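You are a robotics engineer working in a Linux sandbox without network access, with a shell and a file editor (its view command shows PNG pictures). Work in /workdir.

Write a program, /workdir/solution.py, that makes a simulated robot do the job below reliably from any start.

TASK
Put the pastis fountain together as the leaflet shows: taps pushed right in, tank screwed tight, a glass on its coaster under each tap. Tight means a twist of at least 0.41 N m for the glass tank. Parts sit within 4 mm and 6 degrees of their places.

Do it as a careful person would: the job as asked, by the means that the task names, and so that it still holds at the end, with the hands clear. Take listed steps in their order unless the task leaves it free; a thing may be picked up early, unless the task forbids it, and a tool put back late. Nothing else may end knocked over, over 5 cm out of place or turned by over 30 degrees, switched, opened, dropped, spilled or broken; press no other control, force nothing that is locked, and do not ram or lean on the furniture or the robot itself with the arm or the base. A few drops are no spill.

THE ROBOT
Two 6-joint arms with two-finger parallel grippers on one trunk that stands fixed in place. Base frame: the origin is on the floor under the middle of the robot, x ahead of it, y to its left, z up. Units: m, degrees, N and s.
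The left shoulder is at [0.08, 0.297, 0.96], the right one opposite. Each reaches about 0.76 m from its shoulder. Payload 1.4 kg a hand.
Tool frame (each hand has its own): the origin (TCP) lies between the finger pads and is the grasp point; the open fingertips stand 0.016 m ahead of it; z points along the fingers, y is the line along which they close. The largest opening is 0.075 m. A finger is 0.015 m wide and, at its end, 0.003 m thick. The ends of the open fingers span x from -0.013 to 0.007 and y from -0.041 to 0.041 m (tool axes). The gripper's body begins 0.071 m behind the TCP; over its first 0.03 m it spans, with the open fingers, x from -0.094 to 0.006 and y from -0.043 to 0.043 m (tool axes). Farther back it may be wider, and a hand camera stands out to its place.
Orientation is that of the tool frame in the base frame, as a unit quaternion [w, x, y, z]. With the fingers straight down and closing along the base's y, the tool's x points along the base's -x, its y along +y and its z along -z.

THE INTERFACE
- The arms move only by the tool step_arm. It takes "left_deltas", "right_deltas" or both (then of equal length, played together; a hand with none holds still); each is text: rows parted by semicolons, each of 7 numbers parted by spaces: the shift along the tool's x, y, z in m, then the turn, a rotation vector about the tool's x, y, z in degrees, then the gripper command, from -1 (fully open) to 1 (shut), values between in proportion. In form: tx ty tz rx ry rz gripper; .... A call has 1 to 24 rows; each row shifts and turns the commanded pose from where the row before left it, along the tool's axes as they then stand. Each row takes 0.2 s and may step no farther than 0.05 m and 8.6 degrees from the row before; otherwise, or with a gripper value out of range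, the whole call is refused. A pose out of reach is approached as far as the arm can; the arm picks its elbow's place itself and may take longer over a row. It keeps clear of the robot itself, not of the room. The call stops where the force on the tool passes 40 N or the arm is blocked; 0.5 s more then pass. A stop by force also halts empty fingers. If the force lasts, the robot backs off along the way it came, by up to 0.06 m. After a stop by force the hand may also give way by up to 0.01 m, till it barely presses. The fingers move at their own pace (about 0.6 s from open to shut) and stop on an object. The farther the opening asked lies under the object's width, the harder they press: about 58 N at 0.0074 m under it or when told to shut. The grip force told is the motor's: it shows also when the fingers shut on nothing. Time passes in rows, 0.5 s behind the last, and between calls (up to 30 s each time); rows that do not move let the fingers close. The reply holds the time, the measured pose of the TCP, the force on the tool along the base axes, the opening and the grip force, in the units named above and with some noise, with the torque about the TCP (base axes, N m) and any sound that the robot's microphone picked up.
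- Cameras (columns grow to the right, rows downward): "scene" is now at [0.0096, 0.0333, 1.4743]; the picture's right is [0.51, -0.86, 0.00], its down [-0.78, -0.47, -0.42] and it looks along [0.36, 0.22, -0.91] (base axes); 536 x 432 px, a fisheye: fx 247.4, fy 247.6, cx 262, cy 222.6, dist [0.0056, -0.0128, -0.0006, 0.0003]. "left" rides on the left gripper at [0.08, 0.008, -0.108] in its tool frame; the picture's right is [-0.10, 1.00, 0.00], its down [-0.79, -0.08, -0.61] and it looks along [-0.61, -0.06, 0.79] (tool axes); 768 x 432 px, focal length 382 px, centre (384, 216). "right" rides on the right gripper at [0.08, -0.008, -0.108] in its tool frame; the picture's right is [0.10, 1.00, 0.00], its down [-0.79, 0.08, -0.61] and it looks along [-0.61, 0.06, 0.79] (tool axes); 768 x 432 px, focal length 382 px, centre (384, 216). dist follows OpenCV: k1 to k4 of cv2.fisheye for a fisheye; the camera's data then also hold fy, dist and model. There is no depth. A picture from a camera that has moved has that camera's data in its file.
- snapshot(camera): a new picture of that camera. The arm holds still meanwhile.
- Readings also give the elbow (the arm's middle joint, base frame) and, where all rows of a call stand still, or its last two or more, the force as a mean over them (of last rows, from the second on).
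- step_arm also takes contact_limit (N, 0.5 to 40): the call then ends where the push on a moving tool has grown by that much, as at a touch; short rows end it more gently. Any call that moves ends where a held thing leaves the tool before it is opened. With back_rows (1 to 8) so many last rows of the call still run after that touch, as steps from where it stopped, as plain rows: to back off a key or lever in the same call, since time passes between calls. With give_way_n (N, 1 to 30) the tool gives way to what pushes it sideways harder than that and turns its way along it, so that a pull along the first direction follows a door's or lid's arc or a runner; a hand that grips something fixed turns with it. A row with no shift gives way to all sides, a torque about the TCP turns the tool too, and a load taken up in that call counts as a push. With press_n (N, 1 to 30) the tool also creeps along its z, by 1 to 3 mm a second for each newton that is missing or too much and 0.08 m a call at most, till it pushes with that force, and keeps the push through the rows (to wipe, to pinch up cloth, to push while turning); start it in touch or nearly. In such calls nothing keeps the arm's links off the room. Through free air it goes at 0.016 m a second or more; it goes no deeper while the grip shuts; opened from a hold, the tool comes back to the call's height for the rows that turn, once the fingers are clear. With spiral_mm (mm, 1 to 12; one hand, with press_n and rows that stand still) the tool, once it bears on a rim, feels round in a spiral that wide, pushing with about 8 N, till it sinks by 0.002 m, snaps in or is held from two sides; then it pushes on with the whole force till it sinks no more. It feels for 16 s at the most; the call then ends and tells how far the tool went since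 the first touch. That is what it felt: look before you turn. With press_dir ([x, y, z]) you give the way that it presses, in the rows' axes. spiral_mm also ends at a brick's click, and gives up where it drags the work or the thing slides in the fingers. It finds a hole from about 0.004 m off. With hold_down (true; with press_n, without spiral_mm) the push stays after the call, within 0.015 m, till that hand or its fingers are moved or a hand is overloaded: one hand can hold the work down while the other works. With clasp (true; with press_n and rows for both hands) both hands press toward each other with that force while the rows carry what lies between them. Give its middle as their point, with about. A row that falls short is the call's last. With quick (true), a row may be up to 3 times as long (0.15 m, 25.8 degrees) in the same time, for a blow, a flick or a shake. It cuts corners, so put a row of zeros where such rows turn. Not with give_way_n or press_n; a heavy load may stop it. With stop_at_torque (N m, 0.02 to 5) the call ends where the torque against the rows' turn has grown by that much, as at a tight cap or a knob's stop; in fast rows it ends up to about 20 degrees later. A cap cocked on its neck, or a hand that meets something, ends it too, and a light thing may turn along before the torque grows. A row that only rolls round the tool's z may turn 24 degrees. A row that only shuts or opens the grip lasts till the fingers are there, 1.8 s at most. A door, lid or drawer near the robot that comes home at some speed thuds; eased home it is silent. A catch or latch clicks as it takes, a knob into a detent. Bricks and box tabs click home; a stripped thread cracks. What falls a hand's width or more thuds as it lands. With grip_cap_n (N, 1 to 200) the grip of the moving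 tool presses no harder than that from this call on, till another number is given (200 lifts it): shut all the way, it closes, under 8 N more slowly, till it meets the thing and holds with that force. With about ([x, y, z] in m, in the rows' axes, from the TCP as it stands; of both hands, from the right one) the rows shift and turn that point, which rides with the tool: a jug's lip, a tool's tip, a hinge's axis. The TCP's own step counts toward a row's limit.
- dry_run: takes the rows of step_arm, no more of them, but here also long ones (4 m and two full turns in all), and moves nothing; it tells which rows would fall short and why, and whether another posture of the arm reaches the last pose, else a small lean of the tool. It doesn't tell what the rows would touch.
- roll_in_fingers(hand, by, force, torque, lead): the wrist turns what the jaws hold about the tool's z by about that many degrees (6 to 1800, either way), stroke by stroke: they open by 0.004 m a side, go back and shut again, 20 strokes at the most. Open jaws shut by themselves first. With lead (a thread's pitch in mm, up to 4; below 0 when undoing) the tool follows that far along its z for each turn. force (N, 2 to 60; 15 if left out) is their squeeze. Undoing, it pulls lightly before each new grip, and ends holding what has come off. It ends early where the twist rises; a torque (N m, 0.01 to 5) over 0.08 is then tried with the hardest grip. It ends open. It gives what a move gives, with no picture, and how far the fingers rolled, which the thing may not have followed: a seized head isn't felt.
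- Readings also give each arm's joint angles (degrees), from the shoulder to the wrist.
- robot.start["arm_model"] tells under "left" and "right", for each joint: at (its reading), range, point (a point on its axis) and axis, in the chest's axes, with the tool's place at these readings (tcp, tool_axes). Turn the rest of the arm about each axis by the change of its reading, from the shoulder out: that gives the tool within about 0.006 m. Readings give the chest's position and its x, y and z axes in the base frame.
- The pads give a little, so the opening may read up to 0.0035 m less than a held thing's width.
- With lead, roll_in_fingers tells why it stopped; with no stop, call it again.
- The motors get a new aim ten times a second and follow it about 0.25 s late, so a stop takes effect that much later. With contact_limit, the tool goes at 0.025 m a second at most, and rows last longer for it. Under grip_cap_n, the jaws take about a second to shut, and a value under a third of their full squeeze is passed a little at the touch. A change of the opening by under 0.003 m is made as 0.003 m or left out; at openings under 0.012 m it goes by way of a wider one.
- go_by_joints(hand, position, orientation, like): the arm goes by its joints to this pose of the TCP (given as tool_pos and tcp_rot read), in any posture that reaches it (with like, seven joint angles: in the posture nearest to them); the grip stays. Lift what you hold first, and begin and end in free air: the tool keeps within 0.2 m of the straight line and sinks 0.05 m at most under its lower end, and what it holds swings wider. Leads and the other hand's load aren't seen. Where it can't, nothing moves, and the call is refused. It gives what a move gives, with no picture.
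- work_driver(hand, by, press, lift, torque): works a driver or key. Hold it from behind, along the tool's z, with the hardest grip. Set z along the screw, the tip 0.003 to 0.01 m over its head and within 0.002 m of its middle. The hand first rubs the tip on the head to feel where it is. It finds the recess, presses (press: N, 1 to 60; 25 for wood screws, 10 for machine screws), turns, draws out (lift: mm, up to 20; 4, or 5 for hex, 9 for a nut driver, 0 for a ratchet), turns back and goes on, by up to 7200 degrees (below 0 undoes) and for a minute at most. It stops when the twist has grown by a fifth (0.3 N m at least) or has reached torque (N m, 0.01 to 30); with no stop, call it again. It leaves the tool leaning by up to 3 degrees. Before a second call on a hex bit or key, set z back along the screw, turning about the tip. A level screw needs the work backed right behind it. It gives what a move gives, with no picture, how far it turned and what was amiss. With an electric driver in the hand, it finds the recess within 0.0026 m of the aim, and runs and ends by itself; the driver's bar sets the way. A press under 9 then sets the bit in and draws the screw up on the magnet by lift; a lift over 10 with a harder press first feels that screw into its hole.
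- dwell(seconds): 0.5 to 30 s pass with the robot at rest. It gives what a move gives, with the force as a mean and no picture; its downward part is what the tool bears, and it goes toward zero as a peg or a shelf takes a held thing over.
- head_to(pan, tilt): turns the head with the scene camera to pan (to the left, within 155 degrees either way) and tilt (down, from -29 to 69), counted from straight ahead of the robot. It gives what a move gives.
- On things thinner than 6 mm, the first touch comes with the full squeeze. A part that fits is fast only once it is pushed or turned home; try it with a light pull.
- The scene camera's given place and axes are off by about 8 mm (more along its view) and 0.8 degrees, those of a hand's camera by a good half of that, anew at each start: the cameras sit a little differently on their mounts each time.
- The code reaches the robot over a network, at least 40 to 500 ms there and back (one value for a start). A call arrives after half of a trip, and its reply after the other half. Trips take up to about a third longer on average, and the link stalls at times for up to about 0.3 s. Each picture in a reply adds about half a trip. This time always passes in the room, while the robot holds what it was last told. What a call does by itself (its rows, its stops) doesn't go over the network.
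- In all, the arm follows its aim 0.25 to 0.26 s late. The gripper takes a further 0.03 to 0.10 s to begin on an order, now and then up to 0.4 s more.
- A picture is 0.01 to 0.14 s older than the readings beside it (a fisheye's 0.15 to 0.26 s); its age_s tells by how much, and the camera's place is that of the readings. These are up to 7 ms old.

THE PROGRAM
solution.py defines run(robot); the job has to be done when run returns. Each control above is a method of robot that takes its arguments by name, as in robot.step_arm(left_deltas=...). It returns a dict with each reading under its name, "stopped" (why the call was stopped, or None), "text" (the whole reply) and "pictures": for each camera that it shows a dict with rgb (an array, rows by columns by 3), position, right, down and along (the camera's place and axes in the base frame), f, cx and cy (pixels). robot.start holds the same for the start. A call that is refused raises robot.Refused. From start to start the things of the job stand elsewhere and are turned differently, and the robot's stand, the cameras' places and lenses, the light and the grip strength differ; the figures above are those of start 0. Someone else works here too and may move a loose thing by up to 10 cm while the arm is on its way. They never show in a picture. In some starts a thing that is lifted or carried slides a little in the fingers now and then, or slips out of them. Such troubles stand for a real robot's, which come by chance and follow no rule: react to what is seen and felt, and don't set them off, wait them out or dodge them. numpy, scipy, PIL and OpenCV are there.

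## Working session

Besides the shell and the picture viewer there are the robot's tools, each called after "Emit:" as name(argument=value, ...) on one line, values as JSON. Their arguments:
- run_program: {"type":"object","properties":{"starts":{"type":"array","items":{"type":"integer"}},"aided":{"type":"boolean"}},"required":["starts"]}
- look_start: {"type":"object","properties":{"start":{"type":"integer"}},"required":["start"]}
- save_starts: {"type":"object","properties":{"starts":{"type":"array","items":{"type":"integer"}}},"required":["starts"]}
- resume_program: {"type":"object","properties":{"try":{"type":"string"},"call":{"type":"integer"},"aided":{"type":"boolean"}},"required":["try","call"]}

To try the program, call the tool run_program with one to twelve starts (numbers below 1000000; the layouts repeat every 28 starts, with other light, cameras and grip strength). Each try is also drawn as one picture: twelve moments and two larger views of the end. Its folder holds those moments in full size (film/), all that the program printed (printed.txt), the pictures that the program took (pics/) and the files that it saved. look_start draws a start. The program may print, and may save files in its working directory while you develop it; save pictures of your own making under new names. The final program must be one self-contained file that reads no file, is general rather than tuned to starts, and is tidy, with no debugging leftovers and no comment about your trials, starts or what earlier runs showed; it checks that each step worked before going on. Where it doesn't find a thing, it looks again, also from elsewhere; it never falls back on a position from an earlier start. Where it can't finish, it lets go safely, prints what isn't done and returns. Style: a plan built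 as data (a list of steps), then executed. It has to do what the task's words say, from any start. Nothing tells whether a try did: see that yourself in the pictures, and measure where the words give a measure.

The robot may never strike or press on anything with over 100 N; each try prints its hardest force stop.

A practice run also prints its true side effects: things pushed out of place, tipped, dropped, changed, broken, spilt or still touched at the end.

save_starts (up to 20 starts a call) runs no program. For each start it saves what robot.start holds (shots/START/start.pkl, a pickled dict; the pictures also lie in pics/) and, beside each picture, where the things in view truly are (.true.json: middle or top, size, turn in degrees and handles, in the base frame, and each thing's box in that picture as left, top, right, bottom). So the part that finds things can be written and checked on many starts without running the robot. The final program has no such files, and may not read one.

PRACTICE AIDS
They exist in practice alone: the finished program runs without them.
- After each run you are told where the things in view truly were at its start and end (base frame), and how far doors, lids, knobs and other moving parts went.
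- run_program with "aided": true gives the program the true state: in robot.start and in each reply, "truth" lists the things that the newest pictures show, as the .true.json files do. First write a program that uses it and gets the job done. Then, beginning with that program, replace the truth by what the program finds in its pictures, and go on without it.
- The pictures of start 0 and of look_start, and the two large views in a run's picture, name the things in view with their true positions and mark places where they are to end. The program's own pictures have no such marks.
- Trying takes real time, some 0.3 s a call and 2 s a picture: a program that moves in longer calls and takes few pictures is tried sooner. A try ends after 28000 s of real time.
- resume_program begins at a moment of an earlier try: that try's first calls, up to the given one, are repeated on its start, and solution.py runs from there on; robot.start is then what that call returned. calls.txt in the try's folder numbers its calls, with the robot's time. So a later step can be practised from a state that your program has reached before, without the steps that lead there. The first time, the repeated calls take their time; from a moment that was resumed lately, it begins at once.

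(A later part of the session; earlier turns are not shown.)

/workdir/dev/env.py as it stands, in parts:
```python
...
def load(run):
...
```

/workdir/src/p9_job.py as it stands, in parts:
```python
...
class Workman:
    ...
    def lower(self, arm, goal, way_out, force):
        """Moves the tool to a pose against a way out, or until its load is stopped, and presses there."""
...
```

```bash
cd /workdir; python3 dev/lg.py 032_start210 499 790 | cut -c1-900 | head -50; python3 dev/lg.py 032_start210 833 1090 | cut -c1-700; ls runs/032_start210/pics | tail -50 | tr '\n' ' '
```

```text
499 held tank 0.45 n453 [-0.2 -1.3 0.7] [-0.7 0.6 -0.0] | block 0.72 n151 [0 0 0.3] [-0.4 -1.1 0.2] | out 8.0 aside 3.0 turn 0.3 true [-0.8 1.2 8.6] tilt 1/1
501 held tank 0.42 n378 [-0.6 -1.3 -0.7] [0.9 -1.3 -0.0] | block 0.70 n173 [0.0 0 -0.2] [0.2 -0.3 0.1]
502 stray [0.7 3.7 -0.0]
503 held tank 0.46 n351 [-0.8 -0.3 0.8] [0.5 -0.4 -0.0] | block 0.71 n170 [0.0 0 -0.1] [0.3 -0.3 -0.0] | out 27.4 aside 4.5 turn 1.5 true [1.2 7.2 27.6] tilt 1/0
504 stray [-0.2 2.3 0.0]
505 held tank 0.45 n361 [0.2 0.9 0.1] [-0.1 0 -0.0] | block 0.71 n171 [0.0 0 0.1] [0.2 -0.4 0.0] | out 25.8 aside 3.0 turn 1.1 true [0.2 5.2 25.6] tilt 1/0
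506 stray [0.8 -1.1 -0.0]
507 held tank 0.41 n378 [1.1 1.9 -0.4] [-0.1 0.5 0.0] | block 0.75 n172 [-0.2 0.1 -0.0] [0.2 -0.3 0.1] | out 20.3 aside 1.5 turn 0.7 true [2.2 3.2 20.6] tilt 1/0
508 stray [1.1 0.0 -0.0]
509 held tank 0.45 n450 [0.2 0.2 -0.7] [-1.2 1.3 0.0] | block 0.71 n151 [0 0 0.3] [-0.5 0.1 0.2] | out 7.9 aside 2.3 turn 0.4 true [0.2 2.2 8.6] tilt 1/1 | approach 4 [-1.2 -2.5 0.0]
513 held tank 0.45 n452 [-0.4 -0.8 0.3] [-0.1 -0.1 -0.0] | block 0.70 n151 [-0.5 0.2 0.2] [-0.5 -1.1 -0.1] | out 7.9 aside 2.6 turn 0.4 true [-0.8 1.2 8.6] tilt 2/2
515 held tank 0.46 n342 [-1.0 -1.3 0.7] [1.0 -1.7 0.0] | block 0.73 n189 [0.7 -0.4 -0.6] [0.4 -0.4 -0.0]
516 stray [1.1 4.9 0.0]
517 held tank 0.45 n355 [-0.3 -1.0 0.1] [0.1 0.0 0.0] | block 0.72 n172 [0.0 0 0.1] [0.3 -0.4 -0.0] | out 25.6 aside 4.1 turn 1.2 true [1.2 6.2 25.6] tilt 1/0
518 stray [-1.5 -0.3 0.0]
519 held tank 0.44 n409 [0.9 2.4 -1.0] [-0.5 0.5 0.0] | block 0.75 n172 [-0.1 0.0 0.0] [0.4 -0.4 -0.0] | out 14.2 aside 1.8 turn 0.4 true [0.2 4.2 14.6] tilt 1/0
520 stray [-0.7 1.4 0.0]
521 held tank 0.41 n396 [0.6 0.5 0.6] [0.1 -0.1 0.0] | block 0.73 n171 [0.0 0 -0.0] [0.3 -0.4 -0.1] | out 16.8 aside 2.1 turn 0.6 true [1.2 4.2 16.6] tilt 0/0
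522 stray [4.0 0.0 -0.0]
523 held tank 0.44 n445 [0.3 0.4 -0.3] [-0.8 1.3 0.0] | block 0.74 n154 [0 0 -0.0] [0.2 -0.4 0.1] | out 8.4 aside 2.2 turn 0.5 true [4.2 2.2 8.6] tilt 0/0 | approach 4 [-1.5 -3.1 0.0]
528 held tank 0.43 n441 [-1.1 -2.0 0.5] [0.1 -0.1 -0.0] | block 0.72 n154 [-0.1 0.1 0.1] [0.3 -0.4 0.1] | out 8.6 aside 1.4 turn 1.0 true [0.2 4.2 8.6] tilt 1/0
767 twist 138 1 -3 5 -2 -5 -1 -5 -12 0 2 -2 4 5 3 9 -7 -1 7 5 7 5 6 -0 7 13 7 12 7 1 9 7 4 2 3 2 1 8 -2 4 8 12 8 5 4 1 1 5 2 -5 1 6 4 6 3 1 7 7 1 2 6 3 6 7 3 8 8 7 4 5 2 9 6 4 2 7 6 3 4 9 8 8 5 6 8 5 11 1 10 4 5 5 -0 4 2 4 9 8 3 5 5 8 -2 2 4 1 10 4 -1 2 6 7 6 6 -3 3 10 -4 6 9 3 4 9 8 5 12 7 -3 -2 2 3 6 6 4 7 -0 8 8 -0
772 ?? truth rubber seal [0.547, -0.001, 0.744] 82.0 0 | ?? truth glass tank [0.747, -0.321, 0.775] 29.0 50 | check left | out 8.6 aside 0.0 turn 0.0  | tank 0.18 n639 [2.5 0.9 0.3] [1.9 0.7 0.0] | tank 0.23 n644 [-2.6 -0.9 0.3] [2.3 0.7 2.1] | TROUBLE Missing('the block is not where it was') screw>verify>check>refit | STEP tank clock 0 real 2880 | find block [0.496 0.074 0.887]
779 find block 0.65 n243 [-3.4 -0.4 -0.1] [0.4 0.1 1.2] | found [0.492 0.074 0.886] tilt 1 [0.494, 0.072, 0.884] | out 8.7 aside 3.4 turn 0.4  | take tank left grip 0 lean 38 [0.496 0.074 0.957] tilt 1
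783 tank 0.08 n439 [0.7 1.3 1.1] [-0.7 -0.5 0.1] | TROUBLE Missing('the tank is not where it was') screw>fetch>take>grasp>refit | STEP tank clock 0 real 2917 | find tank [0.496 0.074 0.957]
790 find tank 0.10 n889 [3.3 -0.1 -1.5] [-4.5 -2.5 0.0] | find tank 0.06 n320 [1.0 -0.1 0.3] [1.2 -0.4 -0.0] | find tank 0.16 n858 [5.1 6.2 -0.9] [-0.1 2.5 0.7] | find tank 0.16 n271 [1.8 2.0 -1.3] [1.2 -0.4 -0.9] | find tank 0.15 n759 [0.4 7.1 -1.2] [3.3 0.2 -2.6] | find tank 0.15 n784 [1.4 3.1 -0.6] [3.3 -1.0 -1.3] | find tank 0.11 n805 [3.9 1.5 -1.2] [0.6 -0.6 -0.8] | find tank 0.22 n767 [0.0 3.2 -5.2] [5.7 2.6 -4.9] | find tank 0.18 n852 [3.9 -2.9 1.1] [0.8 -3.2 -8.5] | find tank 0.20 n305 [1.5 1.2 0.2] [7.8 2.8 -3.0] | find tank 0.19 n655 [1.0 2.5 3.7] [1.3 -5.1 -5.4] | find tank 0.18 n302 [4.4 2.2 -4.2] [1.0 -1.5 6.2] | find tank 0.18 n907 [-0.5 0.4 0.7] [3.2 -4.8 1.8] | find tank 0.15 n772 [-3.5 0.2 -5.8] [-7.0 -4.2 1.7] | find tank 0.17 n238 [-1.2 2.1 0.5] [-3.7 2.0 8.1] | find tank 0.16 n893 [1.3 5.2 -1.8] [-0.1 -1.1 -6.5] | find tank 0.18 n806 [-1.1 -2.4 0.3] [1.3 -2.0 -6.3] | 

833 find tank 0.12 n1406 [-6.4 -0.1 -2.1] [-2.7 3.1 0.1] | find tank 0.03 n1625 [-4.1 4.1 5.0] [1.6 1.7 -0.0] | find tank 0.19 n1309 [3.0 0.4 -1.6] [0.2 -1.3 -0.8] | find tank 0.10 n741 [2.0 4.0 6.8] [-0.2 1.1 0.1] | find tank 0.12 n1221 [2.3 4.8 -5.3] [-0.5 2.5 0.0] | find tank 0.18 n1485 [15.2 2.4 -8.7] [-1.9 -3.8 0.9] | find tank 0.12 n1570 [-4.2 -2.7 7.4] [-0.7 -0.3 1.2] | find tank 0.53 n1156 [-4.7 0 0.5] [-0.6 2.2 5.6] | find tank 0.53 n1159 [14.6 -0.1 -4.6] [3.7 -2.8 -3.9] | find tank 0.52 n1153 [-14.4 10.0 0.5] [2.0 5.4 17.6] | find tank 0.27 n1193 [5.3 3.9 2.6] [8.2 -5.3 -4.3] | find tank 0.28 n1184 [-2.1 13.4 4.5] [13.8 -3.1 10.2] | found [0.742 -0.320 0.772] tilt 50 [0.747, -0.321
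837 tank 0.68 n330 [1.3 1.1 -0.1] [0.2 0.1 0.1]
840 settle 2 [0 -1.1 -1.5] [-0.1 0.3 -0.2]
841 shut w 56.0 26N
843 held tank 0.55 n235 [7.6 -5.1 1.0] [2.0 1.7 2.3]
847 block 0.69 n256 [1.4 -1.1 0.3] [0 -0.2 0.7]
849 held tank 0.52 n421 [0.1 3.2 -3.6] [-2.3 0.1 0.0] | block 0.65 n165 [0 0 -0.3] [0.3 -0.3 0.2]
850 stray [1.1 0.9 -0.0]
851 held tank 0.49 n428 [-1.9 2.3 -0.3] [-0.4 -0.2 0.4] | block 0.67 n148 [-0.1 0 -0.0] [0.3 -0.4 0.1] | out 22.6 aside 2.7 turn 0.1 true [0.2 2.2 22.6] tilt 1/0
852 stray [1.2 -0.2 -0.0]
853 held tank 0.50 n427 [-0.3 0.1 0.0] [0.1 0 0.1] | block 0.67 n156 [0.0 0.1 -0.1] [0.3 -0.3 0.0] | out 19.3 aside 0.8 turn 0.3 true [2.2 -0.8 19.6] tilt 1/0
854 stray [0.5 -0.2 -0.0]
855 held tank 0.48 n429 [0.4 0.1 -0.1] [0.1 0.2 -0.1] | block 0.67 n149 [-0.1 -0.1 0.0] [0.2 -0.2 -0.0] | out 17.2 aside 0.7 turn 0.5 true [2.2 -0.8 17.6] tilt 1/0
856 stray [-1.8 0.8 0.0]
857 held tank 0.53 n430 [0.8 -1.4 0.7] [0.4 -0.2 -0.2] | block 0.69 n139 [-0.1 -0.1 0.3] [0.7 -0.3 -0.1] | out 7.8 aside 0.7 turn 0.1 true [0.2 -1.8 8.6] tilt 1/1 | approach 4 [-0.5 -0.7 0.0]
861 held tank 0.50 n432 [-0.5 0.7 0.7] [0.0 -0.1 0.1] | block 0.71 n136 [-0.2 -0.2 -0.0] [0.7 -0.4 -0.3] | out 7.9 aside 0.4 turn 0.1 true [0.2 -1.8 8.6] tilt 1/1
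1080 twist 115 18 13 17 16 19 19 25 29 41 36 28 38 40 38 27 43 40 38 44 37 38 38 -2 5 4 7 9 18 12 -2 7 17 21 19 25 27 39 29 33 24 19 19 23 19 18 30 28 42 54 24 11 32 22 34 20 6 20 20 25 39 28 32 21 16 21 18 24 22 26 39 27 27 22 23 16 21 30 19 17 29 33 16 29 33 40 41 35 35 33 30 34 17 5 21 11 10 14 17 13 18 18 23 16 16 14 19 23 24 23 15 21 22 16 50 74
1085 check left | out 0.0 aside 0.0 turn 0.0 true [0.2 0.2 0.6] tilt 0/0 | tank 0.49 n610 [-0.5 -0.3 -0.6] [-0.3 -0.6 -3.1] | block 0.59 n151 [0 -0.1 -0.1] [0.1 -0.3 -0.2] | tank 0.46 n461 [-0.1 0.2 0.1] [-0.2 -0.7 0.0] | out 0.1 aside 0.2 turn 0.6 true [0.2 0.2 0.6] tilt 0/0
1086 STEP sieve clock 1943 real 3784 | take sieve right grip 0 lean 45 [0.465 -0.345 0.765] tilt 1
1090 sieve 0.57 n359 [4.1 -0.2 -1.0] [0.1 -0.5 -0.0]
854_left.json 854_left.png 858_right.json 858_right.png 860_right.json 860_right.png 862_right.json 862_right.png 864_right.json 864_right.png 866_right.json 866_right.png 868_right.json 868_right.png 871_left.json 871_left.png 873_left.json 873_left.png 876_right.json 876_right.png 879_left.json 879_left.png 881_left.json 881_left.png 883_left.json 883_left.png 885_left.json 885_left.png 887_left.json 887_left.png 892_right.json 892_right.png 898_right.json 898_right.png 900_left.json 900_left.png 902_left.json 902_left.png 904_left.json 904_left.png 906_left.json 906_left.png 908_left.json 908_left.png 910_left.json 910_left.png 912_left.json 912_left.png 916_left.json 916_left.png 
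```

```bash
cd /workdir; cat dev/fits2.py; ls runs/032_start210/fit | awk -F_ '$1>=485 && $1<=790' | tr '\n' ' '; ls runs/032_start210; ls runs/032_start210/pics | awk -F_ '$1>=380 && $1<=620' | grep png | tr '\n' ' '
```

```text
import sys,glob,cv2,numpy as np
I=[]
for a in sys.argv[1:]:
    run,n=a.split(':');run=run.replace('_','_start');n,_,what=n.partition('.')
    for f in sorted(glob.glob(f'/workdir/runs/{run}/fit/{int(n):03d}_*{what}*.jpg')):
        im=cv2.imread(f);im=cv2.copyMakeBorder(im,14,0,0,4,0);cv2.putText(im,run[9:]+' '+f.split('/')[-1][:-4],(2,11),0,.42,(0,255,255));I.append(im)
rows=[[]]
for i in I:
    if rows[-1] and sum(j.shape[1] for j in rows[-1])+i.shape[1]>1360: rows.append([])
    rows[-1].append(i)
O=[np.hstack([cv2.copyMakeBorder(i,0,max(j.shape[0] for j in r)-i.shape[0],0,0,0) for i in r]) for r in rows];W=max(o.shape[1] for o in O)
cv2.imwrite('/workdir/dev/a.png',np.vstack([cv2.copyMakeBorder(o,0,0,0,W-o.shape[1],0) for o in O]))
485_refit_block.jpg 487_held_tank.jpg 487_refit_block.jpg 489_held_tank.jpg 489_refit_block.jpg 491_held_tank.jpg 491_refit_block.jpg 493_held_tank.jpg 493_refit_block.jpg 495_held_tank.jpg 495_refit_block.jpg 499_held_tank.jpg 499_refit_block.jpg 501_held_tank.jpg 501_refit_block.jpg 503_held_tank.jpg 503_refit_block.jpg 505_held_tank.jpg 505_refit_block.jpg 507_held_tank.jpg 507_refit_block.jpg 509_held_tank.jpg 509_refit_block.jpg 513_held_tank.jpg 513_refit_block.jpg 515_held_tank.jpg 515_refit_block.jpg 517_held_tank.jpg 517_refit_block.jpg 519_held_tank.jpg 519_refit_block.jpg 521_held_tank.jpg 521_refit_block.jpg 523_held_tank.jpg 523_refit_block.jpg 528_held_tank.jpg 528_refit_block.jpg 772_refit_tank.jpg 779_find_block.jpg 783_refit_tank.jpg 790_find_tank.jpg calls.txt
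film
film.png
fit
log.pkl
log.txt
pics
printed.txt
solution.py
survey.pkl
387_left.png 389_left.png 391_left.png 394_left.png 396_left.png 398_left.png 400_left.png 402_left.png 408_left.png 414_left.png 420_right.png 424_right.png 427_right.png 429_right.png 431_right.png 433_right.png 435_right.png 437_right.png 445_right.png 450_left.png 456_left.png 458_left.png 460_left.png 469_left.png 471_left.png 473_left.png 475_left.png 477_left.png 479_left.png 482_left.png 484_left.png 488_left.png 490_left.png 492_left.png 494_left.png 496_left.png 498_left.png 500_left.png 505_left.png 508_left.png 512_left.png 514_left.png 523_left.png 526_right.png 528_right.png 530_right.png 532_right.png 534_right.png 536_right.png 538_right.png 542_right.png 545_right.png 547_right.png 549_right.png 551_right.png 553_right.png 557_right.png 559_right.png 561_right.png 563_right.png 565_right.png 567_right.png 572_right.png 
```

```bash
cd /workdir; python3 dev/fits2.py 032_210:495.held 032_210:499.held 032_210:523.held 032_210:528.held 032_210:857.held 032_210:861.held 032_210:528.block; python3 -c "
import cv2,numpy as np
a=cv2.imread('runs/032_start210/pics/572_right.png');b=cv2.imread('runs/032_start210/pics/567_right.png')
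cv2.imwrite('dev/b.png',np.vstack([cv2.resize(x,None,fx=1.6,fy=1.6,interpolation=cv2.INTER_CUBIC) for x in (a,)]))"
```

```text
(no output)
```

View /workdir/dev/a.png

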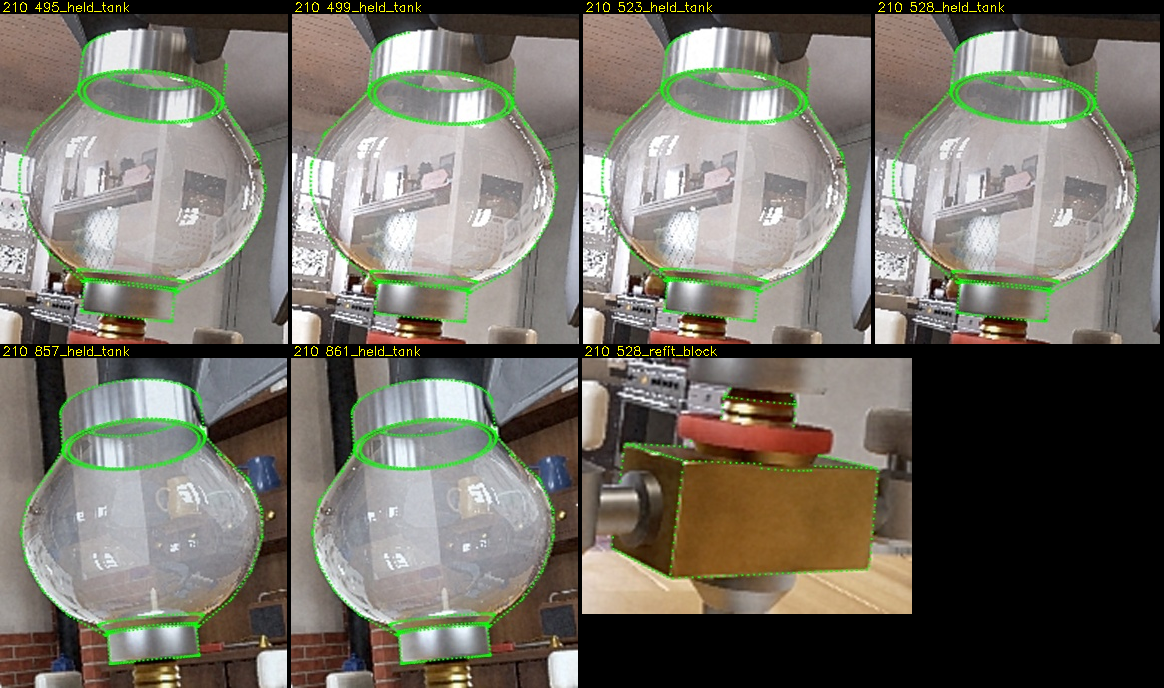

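View /workdir/dev/b.png

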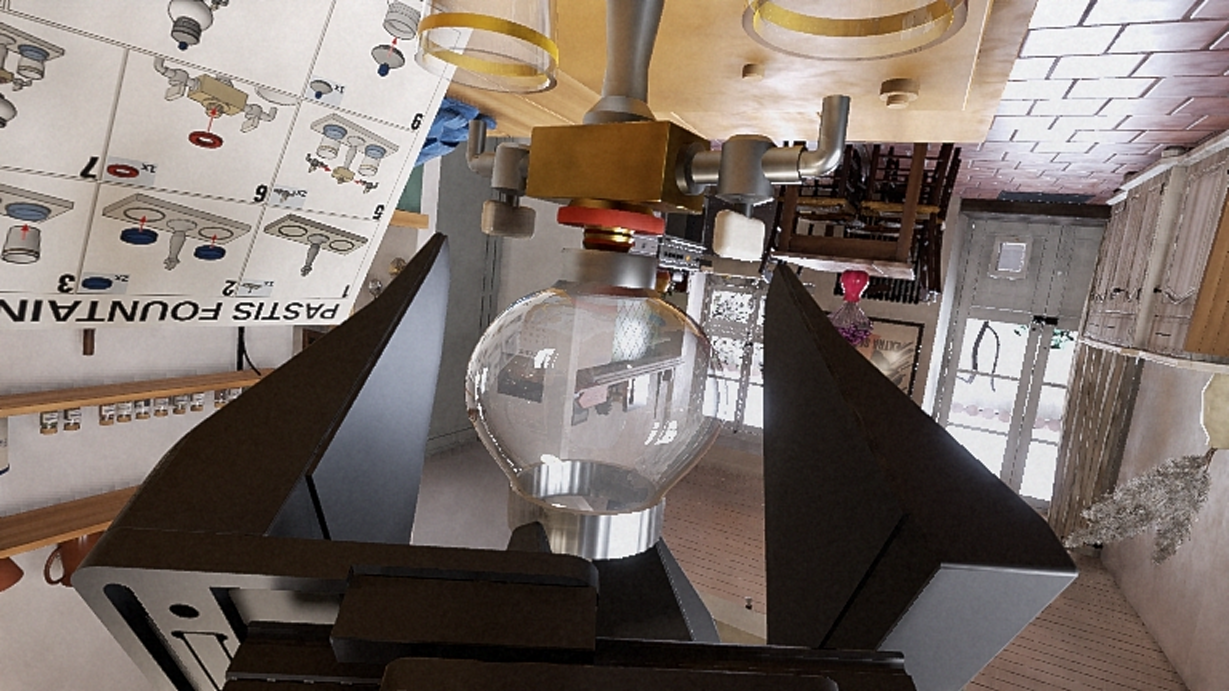

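```bash
cd /workdir; ls runs/032_start210/film; sed -n 565,830p runs/032_start210/calls.txt | cut -c1-150 | awk 'NR%12==1' | head -30; python3 - <<'E'
import pickle
L=pickle.load(open('runs/032_start210/log.pkl','rb'))
print(type(L),len(L)); print(str(L[600])[:900])
E
```

```text
00_0s.png
01_41s.png
02_93s.png
03_189s.png
04_330s.png
05_450s.png
06_698s.png
07_957s.png
08_1180s.png
09_1384s.png
10_1745s.png
11_2029s.png
565 969.8 s step_arm
577 1002.2 s step_arm
589 1023.6 s step_arm
601 1048.7 s step_arm
613 1069.4 s step_arm
625 1090.1 s step_arm
637 1111.2 s step_arm
649 1132.4 s step_arm
661 1157.6 s step_arm
673 1178.7 s step_arm
685 1199.6 s step_arm
697 1220.5 s step_arm
709 1241.4 s step_arm
721 1266.5 s step_arm
733 1287.3 s step_arm
745 1308.2 s step_arm
757 1329.2 s step_arm
769 1350.2 s step_arm
781 1389.7 s step_arm
793 1430.7 s snapshot
805 1482.5 s step_arm
817 1508.8 s snapshot
829 1542.0 s snapshot
<class 'list'> 1143
('step_arm', {'left_deltas': '-0.008641 -0.004821 -0.005912 -2.334483 -1.811285 -2.549440 -0.840000;-0.000523 -0.000612 -0.000437 -3.097281 -0.123934 -5.141987 -0.840000;-0.000463 -0.000660 -0.000400 -3.085853 -0.118617 -5.129798 -0.840000;-0.000399 -0.000696 -0.000362 -3.076386 -0.112296 -5.116926 -0.840000;-0.000333 -0.000722 -0.000321 -3.068884 -0.105653 -5.103393 -0.840000;-0.000267 -0.000738 -0.000277 -3.063186 -0.099296 -5.089207 -0.840000;-0.000202 -0.000746 -0.000230 -3.058991 -0.093734 -5.074385 -0.840000;0.002527 -0.001034 0.006608 -3.152538 1.151046 -4.956211 -0.840000;-0.000049 -0.000758 -0.000122 -3.067062 -0.088180 -5.033852 -0.840000;0.000028 -0.000740 -0.000060 -3.064379 -0.087363 -5.017638 -0.840000;0.000100 -0.000714 0.000007 -3.061170 -0.087903 -5.001254 -0.840000;0.000168 -0.000681 0.000077 -3.056992 -0.089497 -4.984897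 -0.840000;0.000163 -0.000452 0.000094 -2.136718 
```

View /workdir/runs/032_start210/film.png

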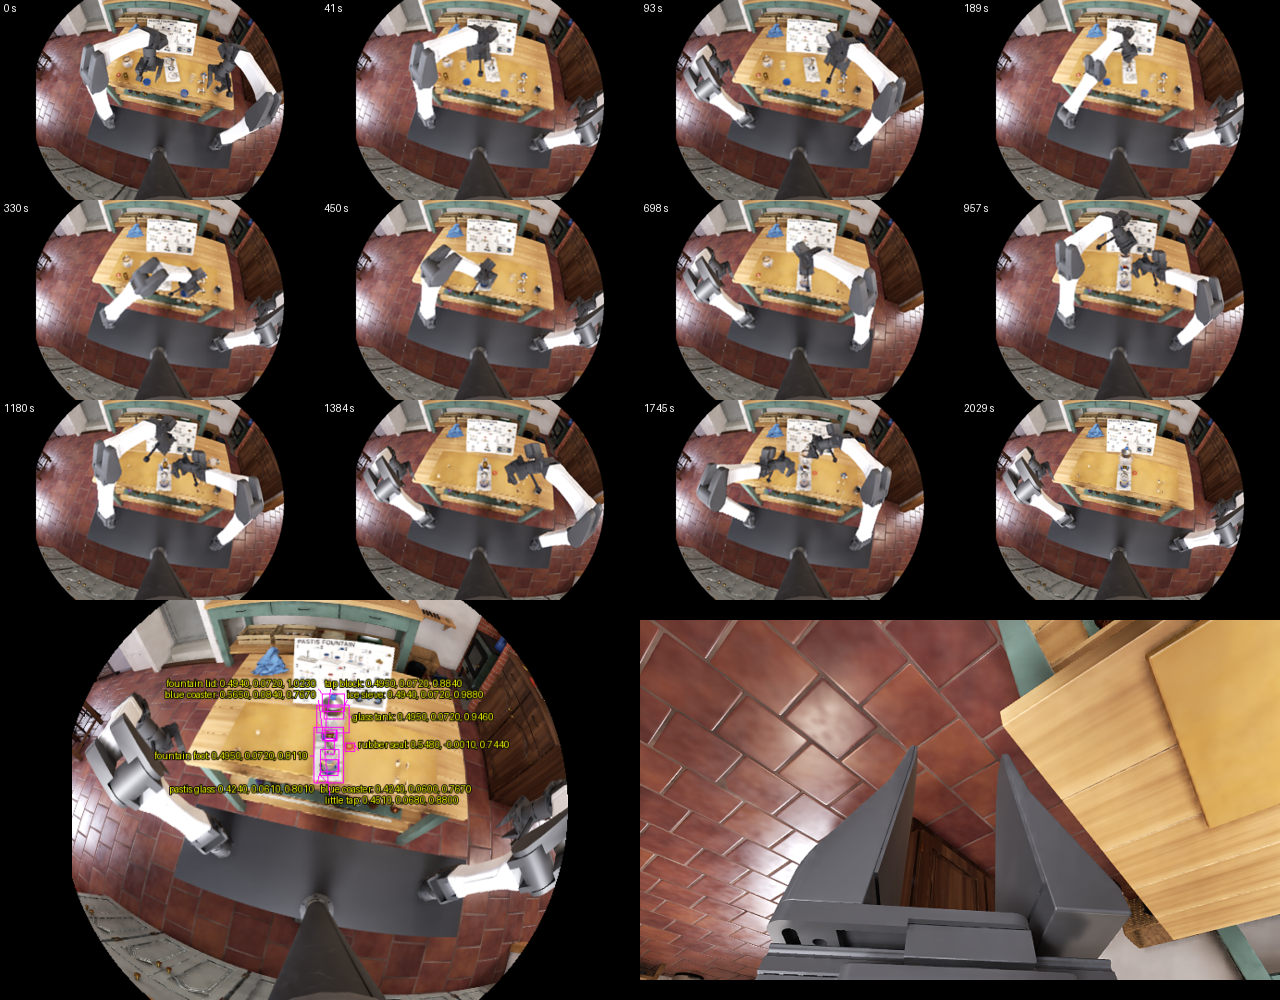

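```bash
cd /workdir; python3 - <<'E'
import pickle
L=pickle.load(open('runs/032_start210/log.pkl','rb'))
print(len(L[600]))
for i in list(range(524,570))+list(range(570,772,7)):
    n,a,r=L[i][:3]
    print(i,n[:4],[round(x,4) for x in r['left_tool_pos']],r['left_gripper_width'],r['left_finger_force'],r['left_force'],r.get('stopped'),[l for l in r.get('text','').split('\n') if 'sound' in l.lower() or 'heard' in l.lower()])
E
```

```text
3
524 step [0.4888, 0.0652, 1.0236] 0.0563 26.7 [4.2, -2.7, -0.7] None []
525 step [0.4884, 0.0668, 1.0217] 0.0563 26.7 [6.5, -3.7, 5.2] None []
526 step [0.4877, 0.0668, 1.0214] 0.0563 26.1 [-0.1, -0.2, -0.4] None []
527 step [0.4876, 0.0675, 1.022] 0.0563 26.7 [2.1, -2.1, -0.2] None []Traceback (most recent call last):
  File "<stdin>", line 6, in <module>
KeyError: 'left_tool_pos'
```

```bash
cd /workdir; python3 - <<'E'
import pickle
L=pickle.load(open('runs/032_start210/log.pkl','rb'))
for i in list(range(524,572))+list(range(572,772,9)):
    n,a,r=L[i][:3]
    if 'left_tool_pos' not in r: print(i,n);continue
    print(i,[round(x,4) for x in r['left_tool_pos']],r['left_gripper_width'],r['left_finger_force'],r['left_force'],r.get('stopped') or '',r.get('sound') or '')
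print(L[600][2].keys())
E
```

```text
524 [0.4888, 0.0652, 1.0236] 0.0563 26.7 [4.2, -2.7, -0.7]  
525 [0.4884, 0.0668, 1.0217] 0.0563 26.7 [6.5, -3.7, 5.2]  
526 [0.4877, 0.0668, 1.0214] 0.0563 26.1 [-0.1, -0.2, -0.4]  
527 [0.4876, 0.0675, 1.022] 0.0563 26.7 [2.1, -2.1, -0.2]  
528 snapshot
529 [0.4873, 0.0705, 1.0225] 0.0563 26.9 [4.6, -3.5, 2.5]  
530 [0.4895, 0.0726, 1.0221] 0.0563 27.1 [3.4, -2.1, 2.3]  
531 [0.4887, 0.076, 1.0206] 0.0563 27.2 [-0.8, 0.7, -1.3]  
532 [0.4921, 0.0778, 1.0191] 0.0563 26.9 [-5.8, 1.4, -2.4]  
533 [0.4918, 0.0784, 1.0203] 0.0563 26.9 [4.4, -2.4, 3.4]  
534 [0.4921, 0.0789, 1.0202] 0.0693 0.1 [2.7, -0.9, 0.6]  
535 [0.4864, 0.07, 1.0255] 0.0693 0.0 [-4.8, 2.8, -3.1]  
536 [0.4879, 0.0702, 1.024] 0.0 41.9 [0.7, -1.0, 0.4]  
537 [0.484, 0.0752, 1.0147] 0.0 42.2 [6.3, -4.8, 3.0]  
538 [0.4847, 0.0765, 1.0137] 0.0 42.6 [6.1, -4.9, 2.7]  
539 [0.4869, 0.0784, 1.0145] 0.0 41.8 [-6.5, 2.0, -2.9]  
540 [0.4888, 0.0801, 1.0142] 0.0 42.3 [0.7, -1.1, -0.2]  
541 [0.4875, 0.0806, 1.0151] 0.0 42.1 [3.0, -0.1, 0.1]  
542 [0.4879, 0.0804, 1.0159] 0.0416 0.1 [-1.1, 0.4, -1.8]  
543 [0.4793, 0.0638, 1.0178] 0.0416 0.1 [-2.0, 0.4, -2.2]  
544 [0.4873, 0.0674, 1.0245] 0.0 0.1 [0.1, -1.4, 0.3]  
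545 [0.4858, 0.0752, 1.0165] 0.0 0.1 [5.0, -4.8, 2.4]  
546 [0.4854, 0.0769, 1.0137] 0.0 0.0 [0.2, -0.4, 0.4]  
547 [0.4887, 0.079, 1.0152] 0.0 0.2 [-6.9, 3.0, -3.6]  
548 [0.49, 0.0798, 1.0142] 0.0 0.1 [2.3, -0.8, 1.2]  
549 [0.4897, 0.0815, 1.0152] 0.0 0.0 [-2.4, 1.1, -1.2]  
550 [0.4899, 0.0807, 1.0162] 0.042 0.1 [-2.1, 0.7, -1.5]  
551 [0.4804, 0.0662, 1.0181] 0.0423 0.1 [-1.0, -0.4, -0.9]  
552 [0.487, 0.0679, 1.0215] 0.0 4.0 [-0.1, -0.5, 0.4]  
553 [0.4857, 0.0757, 1.0152] 0.0 4.2 [-0.5, -0.7, -1.2]  
554 [0.4882, 0.0781, 1.0143] 0.0 3.9 [5.0, -3.0, 1.8]  
555 [0.4891, 0.0785, 1.018] 0.0 4.6 [-4.6, 1.0, -1.9]  
556 [0.4923, 0.0809, 1.0143] 0.0 4.6 [-3.5, 0.4, -3.5]  
557 [0.4937, 0.0821, 1.0175] 0.0 4.4 [1.5, -0.8, -0.4]  
558 [0.4937, 0.0811, 1.0182] 0.0427 0.0 [0.9, -1.3, 0.7]  
559 [0.487, 0.0671, 1.0202] 0.043 0.0 [-2.8, 3.2, -4.0]  
560 [0.4902, 0.0692, 1.0251] 0.0 0.0 [-0.2, 0.4, -0.6]  
561 [0.4862, 0.0752, 1.0152] 0.0 0.0 [6.8, -4.0, 2.3]  
562 [0.4873, 0.0768, 1.0135] 0.0 0.1 [-1.4, 0.1, -2.0]  
563 [0.4907, 0.0787, 1.0169] 0.0 0.0 [-1.7, 0.0, 0.7]  
564 [0.492, 0.081, 1.0135] 0.0 0.0 [-5.3, 1.3, -2.1]  
565 [0.4935, 0.0829, 1.0164] 0.0 0.1 [-4.7, 2.0, -2.7]  
566 [0.4945, 0.0822, 1.0181] 0.0434 0.1 [1.6, -0.5, 0.8]  
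567 [0.4814, 0.0693, 1.019] 0.0434 0.0 [-6.9, 3.7, -3.4]  
568 [0.4887, 0.0691, 1.023] 0.0 42.1 [-3.4, 2.6, -1.6]  
569 [0.4888, 0.0746, 1.0146] 0.0 42.3 [6.4, -4.5, 3.4]  
570 [0.4888, 0.0772, 1.0139] 0.0 42.4 [7.1, -4.1, 2.2]  
571 [0.4908, 0.0791, 1.0142] 0.0 43.0 [-6.3, 2.1, -4.1]  
572 [0.4929, 0.0814, 1.0127] 0.0 41.7 [-6.1, 2.4, -3.0]  
581 [0.4993, 0.0814, 1.0165] 0.0 0.0 [-2.4, 1.5, -2.4]  
590 [0.4968, 0.0792, 1.0138] 0.0693 0.1 [0.2, -1.2, -0.4]  
599 [0.4969, 0.0809, 1.0154] 0.0693 0.0 [0.9, -0.1, 0.0]  
608 [0.4943, 0.0789, 1.012] 0.0 42.4 [-3.1, 0.2, -2.8]  
617 [0.492, 0.0785, 1.0086] 0.0 42.4 [-6.1, 2.2, -4.0]  
626 [0.4888, 0.0772, 1.0083] 0.0 41.9 [0.0, -0.2, -0.2]  
635 [0.4879, 0.0751, 1.0097] 0.0 30.7 [0.7, -0.6, 1.4]  
644 [0.4855, 0.0738, 1.0049] 0.0 27.5 [-1.4, -0.3, -0.5]  
653 [0.4851, 0.0722, 1.0048] 0.0 29.3 [3.4, -1.8, 2.3]  
662 [0.4848, 0.0715, 1.0041] 0.0 36.4 [1.0, -1.2, 0.2]  
671 [0.4888, 0.0661, 1.0157] 0.0 42.2 [-1.2, 0.9, 0.0]  
680 [0.4884, 0.0677, 1.0143] 0.0686 0.0 [-3.4, 2.4, -2.2]  
689 [0.4889, 0.0772, 1.0065] 0.0693 0.1 [-3.1, 0.1, -0.4]  
698 [0.4893, 0.0763, 1.0051] 0.0007 0.0 [-4.8, 1.8, -1.4]  
707 [0.4898, 0.0767, 1.0018] 0.0 30.8 [-2.3, 1.1, -2.0]  
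716 [0.4877, 0.0767, 1.005] 0.0 41.9 [-5.8, 1.1, -2.5]  
725 [0.4857, 0.0747, 1.0034] 0.0 37.7 [-6.1, 1.9, -4.0]  
734 [0.4845, 0.0739, 1.002] 0.0 38.0 [-1.1, -1.4, -0.9]  
743 [0.484, 0.0722, 1.0014] 0.0 29.6 [3.1, -2.3, 0.5]  
752 [0.484, 0.0709, 1.0041] 0.0 30.5 [3.3, -2.1, 1.8]  
761 [0.488, 0.0665, 1.0129] 0.0 30.7 [-2.8, 2.4, -0.5]  
770 [0.4736, 0.0931, 1.0398] 0.0749 0.0 [-0.8, -1.5, -1.7]  
dict_keys(['stopped', 'text', 'clock', 'left_tool_pos', 'left_tcp_rot', 'left_force', 'left_wrist_torque', 'left_gripper_width', 'left_finger_force', 'left_joint angles', 'left_elbow', 'right_tool_pos', 'right_tcp_rot', 'right_force', 'right_wrist_torque', 'right_gripper_width', 'right_finger_force', 'right_joint angles', 'right_elbow', "left joints allow a turn about the tool's z of", 'chest position', 'chest axes', 'head pan, tilt', 'stops so far', 'truth', 'pictures'])
```

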